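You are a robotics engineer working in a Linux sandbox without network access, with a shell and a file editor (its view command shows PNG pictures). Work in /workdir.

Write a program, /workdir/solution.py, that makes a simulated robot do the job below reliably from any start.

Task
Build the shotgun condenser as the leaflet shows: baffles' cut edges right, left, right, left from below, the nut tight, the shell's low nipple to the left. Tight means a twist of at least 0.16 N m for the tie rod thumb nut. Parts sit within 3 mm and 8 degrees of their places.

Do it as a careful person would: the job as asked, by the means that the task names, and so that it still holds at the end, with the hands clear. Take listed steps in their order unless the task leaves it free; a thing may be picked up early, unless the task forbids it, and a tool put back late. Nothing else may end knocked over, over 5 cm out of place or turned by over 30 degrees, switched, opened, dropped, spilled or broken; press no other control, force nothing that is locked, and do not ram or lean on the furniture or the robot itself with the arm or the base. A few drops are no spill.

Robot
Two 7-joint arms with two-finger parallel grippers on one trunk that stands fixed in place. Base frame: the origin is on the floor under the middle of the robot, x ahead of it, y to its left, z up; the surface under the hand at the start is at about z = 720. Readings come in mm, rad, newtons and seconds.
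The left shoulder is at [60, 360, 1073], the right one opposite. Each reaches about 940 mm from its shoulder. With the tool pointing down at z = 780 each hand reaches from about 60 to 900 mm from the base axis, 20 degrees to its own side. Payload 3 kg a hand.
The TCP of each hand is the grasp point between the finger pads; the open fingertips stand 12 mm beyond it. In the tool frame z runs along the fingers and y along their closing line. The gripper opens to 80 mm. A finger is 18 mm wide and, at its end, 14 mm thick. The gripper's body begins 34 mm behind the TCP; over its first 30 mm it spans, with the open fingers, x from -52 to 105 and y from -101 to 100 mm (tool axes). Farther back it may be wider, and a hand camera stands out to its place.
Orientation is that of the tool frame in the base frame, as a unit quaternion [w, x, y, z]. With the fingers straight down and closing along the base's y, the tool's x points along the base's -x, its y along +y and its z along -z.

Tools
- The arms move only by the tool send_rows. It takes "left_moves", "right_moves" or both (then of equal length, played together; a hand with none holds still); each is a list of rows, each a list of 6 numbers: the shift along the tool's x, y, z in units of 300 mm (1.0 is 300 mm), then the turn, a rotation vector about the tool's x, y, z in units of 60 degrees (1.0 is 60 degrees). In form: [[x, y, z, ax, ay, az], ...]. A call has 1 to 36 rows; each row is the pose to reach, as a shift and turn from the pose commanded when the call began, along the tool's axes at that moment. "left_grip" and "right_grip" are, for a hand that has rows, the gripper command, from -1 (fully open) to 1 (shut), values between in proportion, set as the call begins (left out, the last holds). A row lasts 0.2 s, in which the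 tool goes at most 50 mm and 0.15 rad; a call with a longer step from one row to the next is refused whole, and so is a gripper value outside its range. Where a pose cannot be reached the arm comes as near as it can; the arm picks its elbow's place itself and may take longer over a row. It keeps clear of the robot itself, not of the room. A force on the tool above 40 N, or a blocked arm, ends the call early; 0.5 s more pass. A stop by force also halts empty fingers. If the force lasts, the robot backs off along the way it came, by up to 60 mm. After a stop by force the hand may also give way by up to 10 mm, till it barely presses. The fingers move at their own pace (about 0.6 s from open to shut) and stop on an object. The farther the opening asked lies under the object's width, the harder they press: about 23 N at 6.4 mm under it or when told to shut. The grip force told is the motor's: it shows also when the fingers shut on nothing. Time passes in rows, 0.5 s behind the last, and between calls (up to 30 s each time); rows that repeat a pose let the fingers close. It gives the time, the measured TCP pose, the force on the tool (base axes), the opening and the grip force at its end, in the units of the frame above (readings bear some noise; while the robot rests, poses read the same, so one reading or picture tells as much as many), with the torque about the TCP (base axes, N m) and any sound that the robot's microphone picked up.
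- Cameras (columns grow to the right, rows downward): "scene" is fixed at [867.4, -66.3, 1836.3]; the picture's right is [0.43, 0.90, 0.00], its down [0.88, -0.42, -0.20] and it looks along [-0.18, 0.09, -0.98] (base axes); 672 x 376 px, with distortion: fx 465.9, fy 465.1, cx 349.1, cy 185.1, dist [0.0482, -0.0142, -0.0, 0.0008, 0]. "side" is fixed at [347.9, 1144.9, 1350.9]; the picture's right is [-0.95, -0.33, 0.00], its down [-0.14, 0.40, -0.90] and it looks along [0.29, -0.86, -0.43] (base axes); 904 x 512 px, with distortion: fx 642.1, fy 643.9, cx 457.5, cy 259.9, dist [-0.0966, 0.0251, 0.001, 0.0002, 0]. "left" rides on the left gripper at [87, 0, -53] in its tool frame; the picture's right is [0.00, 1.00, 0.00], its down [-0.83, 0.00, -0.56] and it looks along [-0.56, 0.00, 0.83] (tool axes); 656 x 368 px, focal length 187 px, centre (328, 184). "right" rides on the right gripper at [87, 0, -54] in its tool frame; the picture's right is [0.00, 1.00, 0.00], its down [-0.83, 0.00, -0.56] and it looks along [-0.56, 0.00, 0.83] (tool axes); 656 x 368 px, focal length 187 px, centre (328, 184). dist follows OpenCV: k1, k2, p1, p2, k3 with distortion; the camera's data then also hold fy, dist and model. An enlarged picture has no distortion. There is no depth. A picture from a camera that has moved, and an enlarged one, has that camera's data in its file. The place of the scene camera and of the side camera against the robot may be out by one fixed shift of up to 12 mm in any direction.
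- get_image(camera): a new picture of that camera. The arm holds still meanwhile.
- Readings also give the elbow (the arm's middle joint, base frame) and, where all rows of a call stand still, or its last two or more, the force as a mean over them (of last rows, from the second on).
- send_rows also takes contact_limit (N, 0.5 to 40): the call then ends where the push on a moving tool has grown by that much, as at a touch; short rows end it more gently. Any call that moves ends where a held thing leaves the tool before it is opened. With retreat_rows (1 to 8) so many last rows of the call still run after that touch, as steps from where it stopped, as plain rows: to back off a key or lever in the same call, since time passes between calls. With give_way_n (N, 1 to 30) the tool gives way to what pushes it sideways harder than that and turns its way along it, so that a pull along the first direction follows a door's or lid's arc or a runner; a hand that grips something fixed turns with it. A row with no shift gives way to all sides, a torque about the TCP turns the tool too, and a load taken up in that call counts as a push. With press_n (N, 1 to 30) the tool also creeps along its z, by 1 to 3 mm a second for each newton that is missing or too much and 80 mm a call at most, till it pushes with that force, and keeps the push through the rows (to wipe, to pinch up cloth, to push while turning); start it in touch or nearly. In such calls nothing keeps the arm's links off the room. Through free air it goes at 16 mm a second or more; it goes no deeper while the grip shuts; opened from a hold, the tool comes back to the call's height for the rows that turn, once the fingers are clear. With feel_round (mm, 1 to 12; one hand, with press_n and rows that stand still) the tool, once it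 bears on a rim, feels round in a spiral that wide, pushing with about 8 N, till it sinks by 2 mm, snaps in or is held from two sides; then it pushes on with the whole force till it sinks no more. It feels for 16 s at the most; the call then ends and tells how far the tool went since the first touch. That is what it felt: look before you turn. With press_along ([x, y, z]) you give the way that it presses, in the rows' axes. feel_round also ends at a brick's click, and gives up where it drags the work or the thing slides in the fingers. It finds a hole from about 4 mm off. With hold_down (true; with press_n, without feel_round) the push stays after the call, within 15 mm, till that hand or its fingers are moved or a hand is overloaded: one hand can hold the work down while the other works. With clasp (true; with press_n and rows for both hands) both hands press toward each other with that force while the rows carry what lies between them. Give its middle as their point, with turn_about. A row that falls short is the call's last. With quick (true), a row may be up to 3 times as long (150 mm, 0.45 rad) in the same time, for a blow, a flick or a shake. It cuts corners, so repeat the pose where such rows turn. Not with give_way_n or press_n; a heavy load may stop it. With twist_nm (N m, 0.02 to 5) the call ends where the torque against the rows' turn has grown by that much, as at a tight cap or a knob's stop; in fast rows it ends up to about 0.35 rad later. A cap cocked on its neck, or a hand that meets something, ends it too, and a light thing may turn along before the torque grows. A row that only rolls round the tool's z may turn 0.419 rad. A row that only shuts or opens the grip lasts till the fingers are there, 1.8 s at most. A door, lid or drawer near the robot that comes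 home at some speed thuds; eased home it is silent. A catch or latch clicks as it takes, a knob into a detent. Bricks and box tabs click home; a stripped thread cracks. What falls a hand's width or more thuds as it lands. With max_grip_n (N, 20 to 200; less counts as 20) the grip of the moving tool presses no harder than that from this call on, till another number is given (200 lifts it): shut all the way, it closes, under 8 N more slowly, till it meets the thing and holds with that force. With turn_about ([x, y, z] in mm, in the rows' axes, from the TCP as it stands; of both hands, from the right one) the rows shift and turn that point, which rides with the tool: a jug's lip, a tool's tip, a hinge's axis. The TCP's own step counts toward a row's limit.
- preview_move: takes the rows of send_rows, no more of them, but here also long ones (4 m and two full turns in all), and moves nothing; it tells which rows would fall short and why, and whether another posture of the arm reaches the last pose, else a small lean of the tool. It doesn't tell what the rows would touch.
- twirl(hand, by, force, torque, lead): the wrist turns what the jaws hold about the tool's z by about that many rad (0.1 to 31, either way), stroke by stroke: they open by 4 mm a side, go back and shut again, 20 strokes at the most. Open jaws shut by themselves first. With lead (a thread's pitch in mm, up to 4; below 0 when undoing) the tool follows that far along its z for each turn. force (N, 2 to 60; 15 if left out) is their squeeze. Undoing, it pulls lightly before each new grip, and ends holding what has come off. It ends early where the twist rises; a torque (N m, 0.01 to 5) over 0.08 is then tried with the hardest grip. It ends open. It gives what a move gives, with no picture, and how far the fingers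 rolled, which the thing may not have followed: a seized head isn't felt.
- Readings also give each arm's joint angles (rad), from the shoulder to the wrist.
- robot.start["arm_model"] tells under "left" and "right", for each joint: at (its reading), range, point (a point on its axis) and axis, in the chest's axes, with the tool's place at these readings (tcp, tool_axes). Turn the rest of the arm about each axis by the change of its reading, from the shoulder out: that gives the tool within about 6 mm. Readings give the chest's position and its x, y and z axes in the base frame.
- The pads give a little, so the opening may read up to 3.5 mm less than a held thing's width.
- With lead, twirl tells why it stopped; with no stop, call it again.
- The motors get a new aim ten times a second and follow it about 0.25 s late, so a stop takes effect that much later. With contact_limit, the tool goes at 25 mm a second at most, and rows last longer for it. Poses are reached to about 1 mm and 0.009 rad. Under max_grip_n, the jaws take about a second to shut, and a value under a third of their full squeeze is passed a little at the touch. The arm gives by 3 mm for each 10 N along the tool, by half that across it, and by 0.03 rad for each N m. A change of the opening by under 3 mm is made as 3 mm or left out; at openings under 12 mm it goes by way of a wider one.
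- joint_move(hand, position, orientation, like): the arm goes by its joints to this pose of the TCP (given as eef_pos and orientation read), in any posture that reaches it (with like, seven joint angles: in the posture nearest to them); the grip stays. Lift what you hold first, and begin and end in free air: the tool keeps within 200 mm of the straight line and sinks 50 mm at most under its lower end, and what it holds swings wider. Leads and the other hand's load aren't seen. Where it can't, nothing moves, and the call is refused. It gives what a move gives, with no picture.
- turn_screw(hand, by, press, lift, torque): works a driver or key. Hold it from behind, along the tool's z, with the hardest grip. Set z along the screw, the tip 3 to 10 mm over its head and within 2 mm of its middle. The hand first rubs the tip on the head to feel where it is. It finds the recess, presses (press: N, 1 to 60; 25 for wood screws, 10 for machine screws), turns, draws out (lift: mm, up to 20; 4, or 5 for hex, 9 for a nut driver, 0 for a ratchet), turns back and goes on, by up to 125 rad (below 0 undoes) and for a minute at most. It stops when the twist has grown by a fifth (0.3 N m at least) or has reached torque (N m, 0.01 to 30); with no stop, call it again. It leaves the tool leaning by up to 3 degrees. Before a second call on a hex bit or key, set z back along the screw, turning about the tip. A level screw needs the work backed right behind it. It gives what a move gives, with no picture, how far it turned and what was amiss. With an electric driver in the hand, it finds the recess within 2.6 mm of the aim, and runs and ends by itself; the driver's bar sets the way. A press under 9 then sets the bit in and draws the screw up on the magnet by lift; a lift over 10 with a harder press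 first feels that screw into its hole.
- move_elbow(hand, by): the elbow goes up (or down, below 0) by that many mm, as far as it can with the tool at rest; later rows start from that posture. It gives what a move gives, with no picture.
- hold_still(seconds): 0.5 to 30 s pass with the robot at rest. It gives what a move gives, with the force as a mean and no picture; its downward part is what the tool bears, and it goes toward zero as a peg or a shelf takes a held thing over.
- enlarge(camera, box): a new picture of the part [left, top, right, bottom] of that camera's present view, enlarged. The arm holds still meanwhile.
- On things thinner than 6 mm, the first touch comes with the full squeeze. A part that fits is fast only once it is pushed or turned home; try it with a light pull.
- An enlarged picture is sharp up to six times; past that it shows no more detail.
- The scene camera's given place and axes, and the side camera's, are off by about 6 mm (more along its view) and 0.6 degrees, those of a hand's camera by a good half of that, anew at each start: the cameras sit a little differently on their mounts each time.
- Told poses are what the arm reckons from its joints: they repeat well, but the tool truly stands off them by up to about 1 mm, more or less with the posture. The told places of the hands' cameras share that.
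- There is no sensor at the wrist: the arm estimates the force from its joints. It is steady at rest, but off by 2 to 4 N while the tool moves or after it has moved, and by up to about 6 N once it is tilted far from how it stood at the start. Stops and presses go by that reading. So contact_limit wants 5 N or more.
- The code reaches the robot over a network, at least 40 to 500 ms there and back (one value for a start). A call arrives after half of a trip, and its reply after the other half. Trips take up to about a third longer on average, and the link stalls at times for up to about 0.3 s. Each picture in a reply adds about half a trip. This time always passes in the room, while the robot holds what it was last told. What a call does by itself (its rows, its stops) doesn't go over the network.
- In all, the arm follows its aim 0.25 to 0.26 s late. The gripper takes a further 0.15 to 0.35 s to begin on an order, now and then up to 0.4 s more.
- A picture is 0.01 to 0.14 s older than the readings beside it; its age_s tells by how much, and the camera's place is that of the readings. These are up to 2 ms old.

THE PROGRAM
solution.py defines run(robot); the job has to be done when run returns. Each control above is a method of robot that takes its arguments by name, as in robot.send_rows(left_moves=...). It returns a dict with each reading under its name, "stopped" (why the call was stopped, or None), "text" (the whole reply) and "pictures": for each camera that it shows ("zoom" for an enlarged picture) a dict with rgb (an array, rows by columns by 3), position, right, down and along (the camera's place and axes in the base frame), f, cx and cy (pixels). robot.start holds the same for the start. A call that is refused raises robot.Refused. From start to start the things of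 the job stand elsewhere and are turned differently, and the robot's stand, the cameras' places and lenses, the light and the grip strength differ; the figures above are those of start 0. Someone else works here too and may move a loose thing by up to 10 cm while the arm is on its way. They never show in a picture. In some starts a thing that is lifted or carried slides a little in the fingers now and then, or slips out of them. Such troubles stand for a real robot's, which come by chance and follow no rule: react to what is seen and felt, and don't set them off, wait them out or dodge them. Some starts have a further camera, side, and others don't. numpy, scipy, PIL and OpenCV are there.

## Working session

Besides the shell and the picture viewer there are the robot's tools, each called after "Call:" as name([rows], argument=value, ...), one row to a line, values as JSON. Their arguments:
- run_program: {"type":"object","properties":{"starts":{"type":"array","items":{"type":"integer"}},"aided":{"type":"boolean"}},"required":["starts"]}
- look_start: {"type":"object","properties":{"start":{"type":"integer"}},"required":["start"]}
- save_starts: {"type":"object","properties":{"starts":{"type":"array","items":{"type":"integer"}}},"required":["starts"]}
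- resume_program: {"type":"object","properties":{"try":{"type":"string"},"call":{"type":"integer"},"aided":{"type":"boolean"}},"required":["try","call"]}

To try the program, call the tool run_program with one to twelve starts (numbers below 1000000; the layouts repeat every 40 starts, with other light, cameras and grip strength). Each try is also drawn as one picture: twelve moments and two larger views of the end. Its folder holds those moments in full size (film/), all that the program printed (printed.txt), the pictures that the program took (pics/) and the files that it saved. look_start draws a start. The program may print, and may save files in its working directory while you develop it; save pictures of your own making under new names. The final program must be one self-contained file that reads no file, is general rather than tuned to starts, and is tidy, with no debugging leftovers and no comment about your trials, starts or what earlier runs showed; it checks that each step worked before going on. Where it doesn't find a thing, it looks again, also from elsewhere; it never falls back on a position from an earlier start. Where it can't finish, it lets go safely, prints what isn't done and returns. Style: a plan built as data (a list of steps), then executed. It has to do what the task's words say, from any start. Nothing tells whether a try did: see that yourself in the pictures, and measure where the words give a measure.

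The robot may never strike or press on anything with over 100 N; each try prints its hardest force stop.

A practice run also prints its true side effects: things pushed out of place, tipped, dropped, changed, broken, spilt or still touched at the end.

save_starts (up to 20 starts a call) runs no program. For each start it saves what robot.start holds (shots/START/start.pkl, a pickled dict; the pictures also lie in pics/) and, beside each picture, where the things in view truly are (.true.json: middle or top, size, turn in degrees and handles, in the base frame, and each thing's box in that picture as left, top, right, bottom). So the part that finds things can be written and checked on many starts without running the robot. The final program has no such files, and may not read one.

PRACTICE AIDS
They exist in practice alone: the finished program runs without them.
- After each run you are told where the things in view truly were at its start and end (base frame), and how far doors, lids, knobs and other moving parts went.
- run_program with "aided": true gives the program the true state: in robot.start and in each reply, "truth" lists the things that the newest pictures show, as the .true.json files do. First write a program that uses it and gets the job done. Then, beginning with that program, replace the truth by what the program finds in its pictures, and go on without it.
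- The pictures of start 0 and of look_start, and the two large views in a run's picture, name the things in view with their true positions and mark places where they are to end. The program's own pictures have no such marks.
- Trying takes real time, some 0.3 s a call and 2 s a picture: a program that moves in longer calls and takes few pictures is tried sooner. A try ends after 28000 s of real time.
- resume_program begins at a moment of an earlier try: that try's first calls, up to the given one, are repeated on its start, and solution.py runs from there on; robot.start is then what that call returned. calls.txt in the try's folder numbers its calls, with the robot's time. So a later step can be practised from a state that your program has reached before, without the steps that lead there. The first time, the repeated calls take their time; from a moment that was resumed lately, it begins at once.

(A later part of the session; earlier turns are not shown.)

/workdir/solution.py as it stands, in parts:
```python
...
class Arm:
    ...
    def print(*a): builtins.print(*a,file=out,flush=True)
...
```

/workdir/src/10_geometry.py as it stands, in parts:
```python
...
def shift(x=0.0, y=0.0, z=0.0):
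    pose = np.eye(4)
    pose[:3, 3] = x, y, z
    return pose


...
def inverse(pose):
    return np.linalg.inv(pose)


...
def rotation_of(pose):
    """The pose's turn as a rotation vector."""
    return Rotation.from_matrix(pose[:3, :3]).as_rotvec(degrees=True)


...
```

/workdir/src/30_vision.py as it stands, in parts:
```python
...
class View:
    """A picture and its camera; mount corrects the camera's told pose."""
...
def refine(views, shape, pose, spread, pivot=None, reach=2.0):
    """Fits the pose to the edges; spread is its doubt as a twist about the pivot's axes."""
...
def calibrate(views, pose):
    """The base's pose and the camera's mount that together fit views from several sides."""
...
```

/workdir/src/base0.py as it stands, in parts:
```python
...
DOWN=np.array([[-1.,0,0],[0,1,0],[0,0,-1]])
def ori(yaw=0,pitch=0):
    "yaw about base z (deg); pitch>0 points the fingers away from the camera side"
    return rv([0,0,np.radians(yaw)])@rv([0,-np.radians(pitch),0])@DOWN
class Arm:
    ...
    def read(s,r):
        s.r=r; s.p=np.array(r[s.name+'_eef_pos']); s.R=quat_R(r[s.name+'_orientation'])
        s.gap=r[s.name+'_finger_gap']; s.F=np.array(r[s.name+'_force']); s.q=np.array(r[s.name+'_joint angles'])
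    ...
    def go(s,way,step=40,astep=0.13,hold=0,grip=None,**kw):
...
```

```bash
cd /workdir; cat > t2.py <<'E'
import pickle,time
exec(''.join(open(f'src/{n}.py').read() for n in('10_geometry','20_kit','30_vision')))
np.set_printoptions(precision=2,suppress=True,linewidth=150)
L=pickle.load(open('runs/005_start1/log.pkl','rb'))
for l in L[0:30:3]:
    v=View(l[-1],np.eye(4)); T=shift(*l[2]); T[:3,:3]=l[3]; c=inverse(T)@v.told
    print(c[:3,3],rotation_of(c),end=' | ')
V=[View(L[i][-1],np.eye(4)) for i in range(0,16,2)]
P,M=calibrate(V,shift(635,-45,732))
print()
for v in V:
    Q=refine([v],BASE,P,[2,2,2,.01,.01,3],reach=1); print(Q[:3,3]-P[:3,3],rotation_of(Q)[2].round(2))
E
python3 t2.py
cat src/base0.py - > solution.py <<'E'
def run(robot):
    L=Arm(robot,'left'); R=Arm(robot,'right')
    R.go([([350,-450,1050],ori())])
    def prev(a,p,O):
        row=list(a.cR.T@(np.array(p)-a.cp)/300)+list(Rot.from_matrix(a.cR.T@O).as_rotvec()/np.radians(60))
        r=robot.preview_move(**{a.name+'_moves':[[float(x) for x in row]]})
        return r
    L.go([([700,100,950],ori())])
    print(prev(L,[750,5,900],ori()))
    for x in (770,780,785,790,800): print(x,prev(L,[x,5,900],ori())['text'])
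    for x in (750,760,770,775,780,785,790):
        L.go([([x,5,900],ori())],hold=1); print(x,L.p,Rot.from_matrix(L.R@DOWN.T).as_rotvec(degrees=True).round(2),L.q,L.F)
    print(L.r['text'])
    L.go([([700,5,950],ori())]); print(L.p,L.q)
E
```

```text
[ 86.68  -0.3  -53.68] [-26.83 -26.68  87.08] | [ 86.29   0.09 -54.17] [-26.75 -26.68  87.15] | [ 86.42   0.03 -54.08] [-26.88 -26.89  87.09] | [ 86.19   0.26 -54.56] [-26.61 -26.72  87.11] | [ 86.17  -0.13 -53.66] [-26.75 -26.76  87.15] | [ 86.26  -0.17 -54.32] [-26.82 -26.75  87.15] | [ 86.43   0.17 -54.1 ] [-26.72 -26.72  87.13] | [ 86.52  -0.06 -53.86] [-26.81 -26.78  87.14] | [ 86.79   0.24 -54.26] [-26.8  -26.72  87.14] | [ 86.49   0.25 -53.97] [-26.82 -26.71  87.17] | 
[-0.19  0.22 -0.07] -0.3
[ 0.1  -0.05 -0.05] -0.54
[ 0.03  0.09 -0.07] -0.64
[ 0.04 -0.06  0.07] -0.6
[-0.08  0.12  0.01] -0.39
[-0.02  0.02  0.2 ] -0.55
[ 0.12 -0.   -0.07] -0.56
[-0.13 -0.22  0.15] -0.51
```

Call:
run_program(starts=[1])

```text
start 1: the program ran to its end; ended at 16 s after 16 calls; force stops 0; side effects: none; picture: runs/008_start1/film.png
truly, at the start (base frame, mm): vapour tube middle [715.0, 315.0, 783.0], turned -90.0 degrees; vapour tube middle [715.0, 255.0, 783.0], turned -90.0 degrees; vapour tube middle [715.0, 195.0, 783.0], turned -90.0 degrees; vapour tube middle [715.0, 135.0, 783.0], turned -90.0 degrees; brass spacer middle [529.0, 305.0, 739.0], turned 21.0 degrees; cut baffle middle [635.0, 336.0, 745.0], turned -90.0 degrees; brass spacer middle [627.0, 287.0, 739.0], turned 1.0 degrees; cut baffle middle [635.0, 244.0, 745.0], turned 90.0 degrees; brass spacer middle [660.0, 391.0, 727.0], turned 177.0 degrees; cut baffle middle [635.0, 176.0, 745.0], turned -90.0 degrees; brass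 spacer middle [557.0, 147.0, 739.0], turned 30.0 degrees; cut baffle middle [635.0, 84.0, 745.0], turned 90.0 degrees; brass spacer middle [563.0, 69.0, 739.0], turned -80.0 degrees; brass tube sheet middle [575.0, -235.0, 747.0], turned -90.0 degrees; condenser shell middle [873.0, -269.0, 747.0], turned -88.0 degrees; inlet cone middle [500.0, -350.0, 766.0], turned -142.0 degrees
truly, at the end (base frame, mm): vapour tube middle [715.0, 315.0, 783.0], turned -90.0 degrees; vapour tube middle [715.0, 255.0, 783.0], turned -90.0 degrees; vapour tube middle [715.0, 195.0, 783.0], turned -90.0 degrees; vapour tube middle [715.0, 135.0, 783.0], turned -90.0 degrees; brass spacer middle [529.0, 305.0, 739.0], turned 21.0 degrees; cut baffle middle [635.0, 336.0, 745.0], turned -90.0 degrees; brass spacer middle [627.0, 287.0, 739.0], turned 1.0 degrees; cut baffle middle [635.0, 244.0, 745.0], turned 90.0 degrees; brass spacer middle [660.0, 391.0, 727.0], turned 177.0 degrees; cut baffle middle [635.0, 176.0, 745.0], turned -90.0 degrees; brass spacer middle [557.0, 147.0, 739.0], turned 30.0 degrees; cut baffle middle [635.0, 84.0, 745.0], turned 90.0 degrees; brass spacer middle [563.0, 69.0, 739.0], turned -80.0 degrees; brass tube sheet middle [575.0, -235.0, 747.0], turned -90.0 degrees; condenser shell middle [873.0, -269.0, 747.0], turned -88.0 degrees; inlet cone middle [500.0, -350.0, 766.0], turned -142.0 degrees
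{'stopped': None, 'text': 'every row is in reach', 'every row is in reach': '', 'pictures': {}}
770 every row is in reach
780 every row is in reach
785 every row is in reach
790 left hand would fall short: row 1 (row 1: the arm is stretched; short by 6.0 mm and 0.0 rad; no clear posture reaches the last pose from here; it does with the tool turned by [0.0, -0.524, 0.0] rad about the base axes)
800 left hand would fall short: row 1 (row 1: the arm is stretched; short by 16.0 mm and 0.0 rad; no clear posture reaches the last pose from here; it does with the tool turned by [0.0, -0.524, 0.0] rad about the base axes)
750 [749.5   4.4 899.3] [0.11 0.   0.  ] [ 0.407  0.948  0.117  1.056 -0.105  1.145  0.518] [0.1 1.5 1.3]
760 [759.8   4.6 900. ] [0. 0. 0.] [ 0.408  1.     0.115  0.958 -0.105  1.187  0.508] [0.3 0.9 0.9]
770 [769.5   4.7 899.8] [0. 0. 0.] [ 0.41   1.063  0.112  0.846 -0.103  1.237  0.497] [-1.  -2.  -1.8]
775 [774.1   5.6 899.7] [0. 0. 0.] [ 0.41   1.094  0.11   0.789 -0.103  1.262  0.492] [-1.6 -0.3 -0.9]
780 [779.3   4.6 900.3] [0. 0. 0.] [ 0.415  1.148  0.108  0.688 -0.103  1.309  0.487] [-0.3  3.   0.9]
785 [784.5   5.2 899.5] [ 0.   -0.11  0.  ] [ 0.426  1.25   0.098  0.504 -0.094  1.389  0.475] [-0.8 -0.9 -1.2]
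790 [784.4   5.2 899.7] [ 0.   -0.11  0.  ] [ 0.426  1.25   0.098  0.504 -0.094  1.389  0.475] [-0.9 -0.9 -1.1]
clock: 13.2
left_eef_pos: [784.4, 5.2, 899.7]
left_orientation: [0.001, 0.0, 1.0, 0.0]
left_force: [-0.9, -0.9, -1.1]
left_moment: [-0.01, -0.12, -0.08]
left_finger_gap: 80.0
left_finger_force: 0.0
left_joint angles: [0.426, 1.25, 0.098, 0.504, -0.094, 1.389, 0.475]
left_elbow: [353.0, 217.9, 1095.1]
left hand out of reach, approached as far as the arm can: row 1 (row 1: the arm is stretched; short by 5.0 mm and 0.0 rad)
right_eef_pos: [349.8, -449.6, 1050.2]
right_orientation: [0.0, 0.0, 1.0, 0.0]
right_force: [-1.6, 1.2, -0.6]
right_moment: [0.06, -0.03, 0.26]
right_finger_gap: 80.0
right_finger_force: 0.1
right_joint angles: [-0.091, -0.799, -0.202, 2.817, -0.161, 1.119, -0.162]
right_elbow: [-111.2, -360.9, 1350.8]
left joints allow a turn about the tool's z of: [4.189, -1.571]
chest position: [0.2, -0.0, 1072.8]
chest axes: [[1.0, 0.0, 0.0], [0.0, 1.0, 0.0], [0.0, 0.0, 1.0]]
[694.7   4.5 948.8] [ 0.463  0.681  0.065  1.389 -0.047  1.073  0.534]
```

```bash
cd /workdir; ls; ls src runs; wc -l src/*.py; cat src/10_geometry.py
```

```text
cam5.npy
g1.py
g2.py
g3.py
g4.py
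geo.py
montage.py
pics
runs
shots
show.py
solution.py
src
start0
t1.py
t2.py
tr.py
v
x5.npy
runs:
003_start1
004_start1
005_start1
006_start1
007_start1
008_start1

src:
10_geometry.py
20_kit.py
30_vision.py
base0.py
  216 src/10_geometry.py
  109 src/20_kit.py
  170 src/30_vision.py
   59 src/base0.py
  554 total
"""Builds the shotgun condenser.

The hand cameras are calibrated on the condenser's base. Every part is then found by matching
its edges, taken, measured in the fingers against the base, put on and checked in a picture.
Lengths are in mm, angles in degrees unless a name says otherwise, poses are 4 x 4 matrices.
"""
import itertools
from dataclasses import dataclass, field

import cv2
import numpy as np
from scipy.spatial.transform import Rotation

# ---------------------------------------------------------------- poses

X, Y, Z = np.eye(3)
DOWN = np.diag([-1.0, 1.0, -1.0, 1.0])


def shift(x=0.0, y=0.0, z=0.0):
    pose = np.eye(4)
    pose[:3, 3] = x, y, z
    return pose


def turn(axis, degrees):
    pose = np.eye(4)
    pose[:3, :3] = Rotation.from_rotvec(np.multiply(axis, degrees), degrees=True).as_matrix()
    return pose


def inverse(pose):
    return np.linalg.inv(pose)


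def apply(pose, points):
    return np.asarray(points, float) @ pose[:3, :3].T + pose[:3, 3]


def unit(vectors):
    return vectors / (np.linalg.norm(vectors, axis=-1, keepdims=True) + 1e-12)


def rotation_of(pose):
    """The pose's turn as a rotation vector."""
    return Rotation.from_matrix(pose[:3, :3]).as_rotvec(degrees=True)


def twist(vector):
    """The pose of a shift and a rotation vector."""
    return shift(*vector[:3]) @ turn(vector[3:], 1.0)


def about(point, motion):
    """The motion, carried out about a point."""
    return shift(*point) @ motion @ shift(*-np.asarray(point))


def placed_at(pose, position):
    moved = pose.copy()
    moved[:3, 3] = position
    return moved


def angle_between(a, b):
    return np.degrees(np.arccos(np.clip(unit(a) @ unit(b), -1, 1)))


def bearing(vector):
    return np.degrees(np.arctan2(vector[1], vector[0]))


def wrap(degrees, middle=0.0, period=360.0):
    return (degrees - middle + period / 2) % period - period / 2 + middle


def tool_turn(yaw, pitch=0.0, roll=0.0):
    """Fingers down; a positive pitch points them away from the hand's camera."""
    return turn(Z, yaw) @ turn(X, roll) @ turn(Y, -pitch) @ DOWN


def tool_angles(pose):
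    yaw, roll, pitch = Rotation.from_matrix((pose @ DOWN)[:3, :3]).as_euler("ZXY", degrees=True)
    return np.array([yaw, -pitch, roll])


# ---------------------------------------------------------------- shapes

class Solids:
    """Boxes and cylinders, each given as (pose of its middle, half sizes, is round)."""

    def __init__(self, members):
        self.members = list(members)
        self.poses = np.array([m[0] for m in self.members]).reshape(-1, 4, 4)
        self.halves = np.array([m[1] for m in self.members], float).reshape(-1, 1, 3)
        self.round = np.array([m[2] for m in self.members], bool).reshape(-1, 1)

    def __add__(self, other):
        return Solids(self.members + other.members)

    def at(self, pose):
        return Solids((pose @ p, half, is_round) for p, half, is_round in self.members)

    def local(self, points):
        return (points[None] - self.poses[:, None, :3, 3]) @ self.poses[:, :3, :3]

    def distance(self, points):
        """Each point's distance from the nearest solid, below zero inside one."""
        local = self.local(points)
        over = np.abs(local) - self.halves
        radial = np.hypot(local[..., 0], local[..., 1]) - self.halves[..., 0]
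        over[..., 0] = np.where(self.round, radial, over[..., 0])
        over[..., 1] = np.where(self.round, -1e3, over[..., 1])
        outside = np.linalg.norm(np.maximum(over, 0), axis=-1)
        return (outside + np.minimum(over.max(-1), 0)).min(0, initial=1e3)

    def hide(self, points, eye):
        """Which of the points a solid hides from the eye."""
        start = self.local(points)
        way = self.local(eye[None]) - start + 1e-9
        half = self.halves - 0.25
        ends = np.stack([(-half - start) / way, (half - start) / way])
        enter, leave = ends.min(0).max(-1), ends.max(0).min(-1)
        a = (way[..., :2] ** 2).sum(-1)
        b = (way[..., :2] * start[..., :2]).sum(-1)
        root = np.sqrt(np.maximum(b * b - a * ((start[..., :2] ** 2).sum(-1) - half[..., 0] ** 2), 0))
        enter = np.where(self.round, np.maximum(enter, (-b - root) / a), enter)
        leave = np.where(self.round, np.minimum(leave, (-b + root) / a), leave)
        return (np.maximum(enter, 0) < np.minimum(leave, 1)).any(0)


class Shape:
    """A rigid thing: its sharp edges, its round walls, its solids and points on its surface."""

    def __init__(self):
        self.edges = np.zeros((0, 2, 3))
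        self.walls = []
        self.solids = Solids([])
        self.cloud = np.zeros((0, 3))

    @staticmethod
    def circle(radius, z, count):
        angles = (np.arange(count) + 0.5) * 2 * np.pi / count
        out = np.stack([np.cos(angles), np.sin(angles), np.zeros(count)], 1)
        return radius * out + z * Z, np.cross(Z, out)

    def add_edge(self, points, tangents):
        self.edges = np.concatenate([self.edges, np.stack([points, tangents], 1)])
        return self

    def ring(self, radius, z, on=np.eye(4)):
        points, tangents = self.circle(radius, z, int(20 + 2 * radius))
        return self.add_edge(apply(on, points), tangents @ on[:3, :3].T)

    def line(self, a, b):
        way = np.subtract(b, a, dtype=float)
        count = int(4 + np.linalg.norm(way) / 6)
        points = np.add(a, np.linspace(0.1, 0.9, count)[:, None] * way)
        return self.add_edge(points, np.tile(unit(way), (count, 1)))

    def keep_edges(self, test):
        self.edges = self.edges[test(self.edges[:, 0])]
        return self

    def barrel(self, z0, z1, r0, r1=None, on=np.eye(4), outlined=True):
        """A cylinder, or a cone's frustum, along z."""
        r1 = r0 if r1 is None else r1
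        if outlined:
            self.walls.append((apply(on, z0 * Z), apply(on, z1 * Z), r0, r1))
        count = 1 if r0 == r1 else 5
        heights, radii = np.linspace(z0, z1, count + 1), np.linspace(r0, r1, count + 1)
        for k in range(count):
            radius, half = radii[k:k + 2].min(), (heights[k + 1] - heights[k]) / 2
            self.solids += Solids([(on @ shift(z=heights[k] + half), (radius, radius, half), True)])
        for t in np.linspace(0, 1, int(2 + (z1 - z0) / 12)):
            radius = r0 + t * (r1 - r0)
            points = self.circle(radius, z0 + t * (z1 - z0), int(6 + 1.2 * radius))[0]
            self.cloud = np.concatenate([self.cloud, apply(on, points)])
        return self

    def box(self, xs, ys, zs, on=np.eye(4), spacing=20.0):
        low, high = np.sort([xs, ys, zs], axis=1).T.astype(float)
        self.solids += Solids([(on @ shift(*(low + high) / 2), (high - low) / 2, False)])
        if spacing:
            steps = [np.linspace(a, b, int(2 + (b - a) / spacing)) for a, b in zip(low, high)]
            grid = np.stack(np.meshgrid(*steps), -1).reshape(-1, 3)
            on_edge = ((grid == low) | (grid == high)).sum(1) >= 2
            self.cloud = np.concatenate([self.cloud, apply(on, grid[on_edge])])
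        return self

    def outline(self, pose, eye, blockers=None):
        """Points and tangents of the edges that show from the eye."""
        eye_local = apply(inverse(pose), eye)
        pieces = [self.edges]
        for a, b, ra, rb in self.walls:
            length = np.linalg.norm(b - a)
            axis = (b - a) / length
            height = (eye_local - a) @ axis
            out = eye_local - a - height * axis
            cosine = (ra + (rb - ra) * height / length) / (np.linalg.norm(out) + 1e-9)
            if abs(cosine) > 0.9:
                continue
            t = np.linspace(0.08, 0.92, int(5 + length / 4))[:, None]
            for side in (-1, 1):
                rim = cosine * unit(out) + side * np.sqrt(1 - cosine ** 2) * np.cross(axis, unit(out))
                way = b + rb * rim - a - ra * rim
                pieces.append(np.stack([a + ra * rim + t * way, np.tile(unit(way), (len(t), 1))], 1))
        edges = np.concatenate(pieces)
        edges = edges[~self.solids.hide(edges[:, 0], eye_local)]
        points, tangents = apply(pose, edges[:, 0]), edges[:, 1] @ pose[:3, :3].T
        if blockers is not None:
            shown = ~blockers.hide(points, eye)
            points, tangents = points[shown], tangents[shown]
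        return points, tangents
```

```bash
cd /workdir; cat src/20_kit.py; cat src/30_vision.py
```

```text
# ---------------------------------------------------------------- the kit
# A part's origin is the middle of its underside as built. The station's origin is where the
# tie rod's axis meets the mat's top.

HOLES = [(11, -11), (11, 11), (-11, -11), (-11, 11)]
TABLE_Z, PLATE_Z, SEAT_Z, PLUG_Z, ROD_TIP_Z = -12.0, 16.0, 36.0, 48.0, 151.0
TUBE_LENGTH, SHELL_LENGTH, SPACER_HEIGHT, BAFFLE_THICKNESS, SHEET_THICKNESS = 103.0, 103.7, 15.0, 2.0, 6.0
CUT_Y = 13.5
MAT_X, MAT_Y = (-168, 122), (-415, 415)
TUBE_PEGS = [(80, y) for y in (180, 240, 300, 360)]
BAFFLE_PINS = [(0, y) for y in (135, 215, 295, 375)]
SPACER_PEGS = [(-80, y) for y in (115, 165, 215, 265, 315)]
SHEET_PIN, NUT_PEG, SHELL_DISC = (-60, -190), (-60, -290), (65, -220)
PIN_SEAT_Z = 12.0


def base_shape():
    shape = Shape().box((-60, 60), (-90, 90), (0, PLATE_Z))
    corners = [(-59.3, -89.3), (59.3, -89.3), (59.3, 89.3), (-59.3, 89.3)]
    for a, b in zip(corners, corners[1:] + corners[:1]):
        shape.line((*a, PLATE_Z), (*b, PLATE_Z))
    for z0, z1, radius in ((PLATE_Z, 22, 42), (22, SEAT_Z, 28.5), (SEAT_Z, PLUG_Z, 25)):
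        shape.barrel(z0, z1, radius).ring(radius, z0).ring(radius, z1)
    for hole in HOLES:
        shape.ring(7.45, PLUG_Z, shift(*hole))
    return shape.barrel(PLUG_Z, ROD_TIP_Z, 2.45)


def tube_shape():
    return Shape().barrel(0, TUBE_LENGTH, 6.35).ring(6.35, 0).ring(6.35, TUBE_LENGTH).ring(5.55, TUBE_LENGTH)


def spacer_shape():
    shape = Shape().barrel(0, SPACER_HEIGHT, 7.6)
    for z in (0, SPACER_HEIGHT):
        shape.ring(7.6, z).ring(3.9, z)
    return shape


def baffle_shape():
    top = BAFFLE_THICKNESS
    shape = Shape().barrel(0, top, 24.8, outlined=False).ring(24.8, 0).ring(24.8, top).ring(3.2, top)
    for hole in HOLES:
        shape.ring(7.2, top, shift(*hole))
    shape.keep_edges(lambda points: points[:, 1] < CUT_Y - 0.5)
    shape.cloud = shape.cloud[shape.cloud[:, 1] < CUT_Y]
    return shape.line((-4.2, CUT_Y, top), (4.2, CUT_Y, top))


def sheet_shape():
    top = SHEET_THICKNESS
    shape = Shape().barrel(0, top, 25, outlined=False).ring(25, 0).ring(25, top).ring(3.9, top)
    for hole in HOLES:
        shape.ring(7.65, top, shift(*hole))
    return shape


def nut_shape():
    shape = Shape().barrel(0, 3.5, 7.6, outlined=False).barrel(3.5, 15.5, 11.3)
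    return shape.ring(7.6, 0).ring(2.85, 0).ring(11.3, 3.6).ring(10.8, 15.5).ring(2.85, 15.5)


def shell_shape(nipples=True):
    """The low nipple points along +y."""
    shape = Shape().barrel(0, SHELL_LENGTH, 26.8).ring(26.8, 0).ring(26.8, SHELL_LENGTH)
    for z, side in ((31, 1), (SHELL_LENGTH - 31, -1)) if nipples else ():
        on = shift(z=z) @ turn(X, -90 * side)
        shape.barrel(28, 45, 5.5, on=on).barrel(45, 52, 6.2, 5.0, on=on).ring(5.0, 52, on).ring(6.5, 27.5, on)
    return shape


def cone_shape():
    shape = Shape().barrel(0, 17.5, 28.7).barrel(17.5, 48, 26.2, 11.3).barrel(48, 68, 11.3)
    return shape.ring(28.7, 0).ring(28.7, 17.5).ring(11.3, 48).ring(11.3, 68).ring(10.0, 68)


def fixtures_shape():
    """The table, the mat with its pegs, and the leaflet's easel."""
    shape = Shape().box((-800, 800), (-1200, 1200), (TABLE_Z - 60, TABLE_Z), spacing=None)
    shape.box(MAT_X, MAT_Y, (TABLE_Z, 0), spacing=None)
    posts = ([(p, 5.2, 25) for p in TUBE_PEGS] + [(p, 2.6, 8) for p in SPACER_PEGS]
             + [(p, 9, PIN_SEAT_Z) for p in BAFFLE_PINS + [SHEET_PIN]]
             + [(p, 2.6, 19) for p in BAFFLE_PINS + [SHEET_PIN]] + [(NUT_PEG, 2.2, 5), (SHELL_DISC, 23, 6)])
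    for place, radius, height in posts:
        shape.barrel(0, height, radius, on=shift(*place))
    return shape.box((0, 30), (50, 480), (0, 300), on=shift(190, 0, TABLE_Z) @ turn(Y, 30), spacing=None)


def finger_shape(opening):
    """The fingers in the tool's frame."""
    shape = Shape()
    for side in (-1, 1):
        inner = side * opening / 2
        shape.box((-9, 9), (inner, inner + side * 14), (-7, 9), spacing=5)
        shape.box((-7, 7), (inner, inner + side * 14), (9, 12), spacing=5)
        shape.box((-10, 10), (inner + side * 6, inner + side * 21), (-16, -7), spacing=10)
        shape.box((-11, 11), (inner + side * 3, inner + side * 27), (-34, -16), spacing=10)
    return shape


def palm_shape():
    """The gripper's body, its camera and the wrist in the tool's frame."""
    return (Shape().box((-22, 22), (-102, 102), (-105, -34)).box((-56, 32), (-24, 24), (-105, -50))
            .box((22, 114), (-20, 20), (-120, -56)).barrel(-270, -105, 58))


BASE, FIXTURES, PALM = base_shape(), fixtures_shape(), palm_shape()


# ---------------------------------------------------------------- matching shapes to pictures

class View:
    """A picture and its camera; mount corrects the camera's told pose."""

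    def __init__(self, picture, mount, blockers=None):
        u, _, vt = np.linalg.svd(np.array([picture["right"], picture["down"], picture["along"]], float).T)
        self.told = shift(*picture["position"])
        self.told[:3, :3] = u @ vt
        self.camera = self.told @ mount
        self.focal = picture["f"]
        self.centre = np.array([picture["cx"], picture["cy"]], float)
        self.image = cv2.GaussianBlur(picture["rgb"].astype(np.float32), (0, 0), 0.8)
        self.size = np.array(self.image.shape[1::-1])
        self.blockers = blockers
        self.fields = {}

    @property
    def eye(self):
        return self.camera[:3, 3]

    def local(self, points):
        return (np.asarray(points, float) - self.eye) @ self.camera[:3, :3]

    def project(self, points):
        local = self.local(points)
        return self.centre + self.focal * local[..., :2] / np.maximum(local[..., 2:], 1.0)

    def pixels_per_mm(self, point):
        return self.focal / max(self.local(point)[2], 20.0)

    def shows(self, pixels, margin=2):
        return ((pixels > margin) & (pixels < self.size - 1 - margin)).all(-1)

    def outline(self, shape, pose):
        """The shape's unhidden edge points, their pixels, and the edge's normals there."""
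        points, tangents = shape.outline(pose, self.eye, self.blockers)
        pixels = self.project(points)
        along = unit(self.project(points + 0.1 * tangents) - pixels)
        return points, pixels, along[:, ::-1] * (1, -1)

    def edge_field(self, scale):
        """Edge strength (0 to 1) and doubled edge angle as a complex picture, shrunk by scale."""
        if scale not in self.fields:
            image = cv2.resize(self.image, None, fx=1 / scale, fy=1 / scale, interpolation=cv2.INTER_AREA)
            if scale > 1:
                image = cv2.GaussianBlur(image, (0, 0), 0.6)
            slope = (cv2.Sobel(image, -1, 1, 0) + 1j * cv2.Sobel(image, -1, 0, 1)) / 8
            doubled = (slope * slope).sum(-1) / ((np.abs(slope) ** 2).sum(-1) + 16.0)
            self.fields[scale] = np.pad(doubled, 1).astype(np.complex64)
        return self.fields[scale]

    def agreement(self, shape, pose, offsets, tolerance, most_points):
        """How well the picture's edges follow the outline, for each offset of the pose."""
        points, _, normals = self.outline(shape, pose)
        if len(points) < 8:
            return np.zeros(len(offsets))
        chosen = np.linspace(0, len(points) - 1, min(len(points), most_points)).astype(int)
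        scale = int(np.clip(round(tolerance * self.pixels_per_mm(points.mean(0))), 1, 16))
        edge_field = self.edge_field(scale)
        local = (self.local(points[chosen])[None] + (offsets @ self.camera[:3, :3])[:, None]).astype(np.float32)
        zoom = np.float32(self.focal / scale) / np.maximum(local[..., 2], 1)
        origin = ((self.centre + 0.5) / scale + 1).astype(np.float32)
        columns = np.clip(local[..., 0] * zoom + origin[0], 0, edge_field.shape[1] - 1).astype(np.int32)
        rows = np.clip(local[..., 1] * zoom + origin[1], 0, edge_field.shape[0] - 1).astype(np.int32)
        expected = (normals[chosen, 0] - 1j * normals[chosen, 1]) ** 2
        return (edge_field[rows, columns] * expected.astype(np.complex64)).real.mean(1)

    def nearest_edges(self, pixels, normals, reach):
        """The signed distance along each normal to the likeliest edge, and a weight for it."""
        steps = np.arange(-reach - 1, reach + 1.01, 0.5)
        line = pixels[:, None] + normals[:, None] * steps[:, None]
        along = (normals[:, ::-1] * (1, -1))[:, None]
        colours = sum(cv2.remap(self.image, (line + k * along).astype(np.float32), None, cv2.INTER_LINEAR,
                                borderMode=cv2.BORDER_REPLICATE) for k in (-1, 0, 1)) / 3
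        slope = np.linalg.norm(colours[:, 2:] - colours[:, :-2], axis=2)
        before, here, after, steps = slope[:, :-2], slope[:, 1:-1], slope[:, 2:], steps[2:-2]
        merit = ((here >= after) & (here > before)) * np.minimum(here, 15) * np.exp(-(steps / reach) ** 2)
        best = np.arange(len(pixels)), merit.argmax(1)
        bend = np.minimum(before[best] - 2 * here[best] + after[best], -1e-6)
        distance = steps[best[1]] + np.clip(0.25 * (before[best] - after[best]) / bend, -0.5, 0.5)
        return distance, np.clip((here[best] - 1.5) / 5, 0, 1) * (merit[best] > 0)

    def constraints(self, shape, pose, reach_mm):
        """Edge points, how their pixels move across the edge per mm, their misses and weights."""
        points, pixels, normals = self.outline(shape, pose)
        shown = self.shows(pixels)
        if not shown.any():
            return np.zeros((0, 3)), np.zeros((0, 3)), np.zeros(0), np.zeros(0), np.zeros(0)
        points, pixels, normals = points[shown], pixels[shown], normals[shown]
        reach = float(np.clip(round(reach_mm * self.pixels_per_mm(points.mean(0))), 2, 24))
        misses, weights = self.nearest_edges(pixels, normals, reach)
        depthwise = -((pixels - self.centre) * normals).sum(1, keepdims=True)
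        slopes = np.hstack([self.focal * normals, depthwise]) / self.local(points)[:, 2:]
        return points, slopes @ self.camera[:3, :3].T, misses, weights, np.full(len(points), reach)


def motion_rows(points, slopes, pose):
    """How the edge pixels move with a twist in the pose's own axes."""
    axes = pose[:3, :3]
    return np.hstack([slopes @ axes, np.radians(np.cross(points - pose[:3, 3], slopes) @ axes)])


def robust_step(rows, misses, weights, reaches, spread, so_far):
    """The change that best explains the misses, held back by the prior's spread."""
    prior = 1 / np.maximum(spread, 1e-4) ** 2
    step = np.zeros(len(prior))
    for _ in range(6):
        trust = weights / (1 + (3 * (misses - rows @ step) / reaches) ** 2) ** 2 / 4
        step = np.linalg.solve((rows.T * trust) @ rows + np.diag(prior), (rows.T * trust) @ misses - prior * so_far)
    return step


def quality(views, shape, pose):
    """The share of the outline that the pictures bear out, from about 0 to 1."""
    return float(np.mean([v.agreement(shape, pose, np.zeros((1, 3)), 0.25, 999)[0] for v in views]))


def refine(views, shape, pose, spread, pivot=None, reach=2.0):
    """Fits the pose to the edges; spread is its doubt as a twist about the pivot's axes."""
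    pivot = pose if pivot is None else pivot
    relative, total = inverse(pivot) @ pose, np.zeros(6)
    for reach_mm in np.geomspace(reach, 0.35, 7):
        found = [v.constraints(shape, pivot @ relative, reach_mm) for v in views]
        points, slopes, *rest = map(np.concatenate, zip(*found))
        step = robust_step(motion_rows(points, slopes, pivot), *rest, np.array(spread, float), total)
        pivot, total = pivot @ twist(step), total + step
    return pivot @ relative


def search(views, shape, poses, offsets, tolerance, count=1, most_points=70):
    """The best matches among the poses, each tried at all offsets, as (score, pose)."""
    matches = []
    for pose in poses:
        scores = sum(v.agreement(shape, pose, offsets, tolerance, most_points) for v in views) / len(views)
        for _ in range(count):
            best = scores.argmax()
            matches.append((float(scores[best]), shift(*offsets[best]) @ pose))
            scores[np.linalg.norm(offsets - offsets[best], axis=1) < 5 * tolerance] = -1
    return sorted(matches, key=lambda match: -match[0])


def grid(step, x=0.0, y=0.0, z=0.0):
    """Offsets within the given distances from zero."""
    axes = [step * np.arange(-int(size / step), int(size / step) + 1) for size in (x, y, z)]
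    return np.stack(np.meshgrid(*axes), -1).reshape(-1, 3)


def calibrate(views, pose):
    """The base's pose and the camera's mount that together fit views from several sides."""
    spread = np.array([20, 20, 20, 0.1, 0.1, 5, 4, 4, 4, 0.5, 0.5, 0.5])
    mount, total = np.eye(4), np.zeros(12)
    seen = [search([v], BASE, [pose], grid(1.0, 14, 14), 1.0, most_points=200)[0][1] for v in views]
    for stage, reach_mm in enumerate((0, 0, 2.5, 2.0, 1.5, 1.0, 0.7, 0.5, 0.4, 0.4)):
        blocks = []
        for view, rough in zip(views, seen):
            points, slopes, misses, weights, reaches = view.constraints(BASE, pose, reach_mm)
            if stage < 2:
                view_shift = view.told @ inverse(view.camera) @ (pose[:3, 3].tolist() + [1])
                misses = slopes @ (view.camera[:3, :3] @ view.told[:3, :3].T @ (rough[:3, 3] - view_shift[:3]))
                weights, reaches = np.full(len(points), 0.02), np.full(len(points), 60.0)
            rows = np.hstack([motion_rows(points, slopes, pose), -motion_rows(points, slopes, view.camera)])
            blocks.append((rows, misses, weights, reaches))
        step = robust_step(*map(np.concatenate, zip(*blocks)), spread, total)
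        pose, mount, total = pose @ twist(step[:6]), mount @ twist(step[6:]), total + step
        for view in views:
            view.camera = view.told @ mount
    return pose, mount
```

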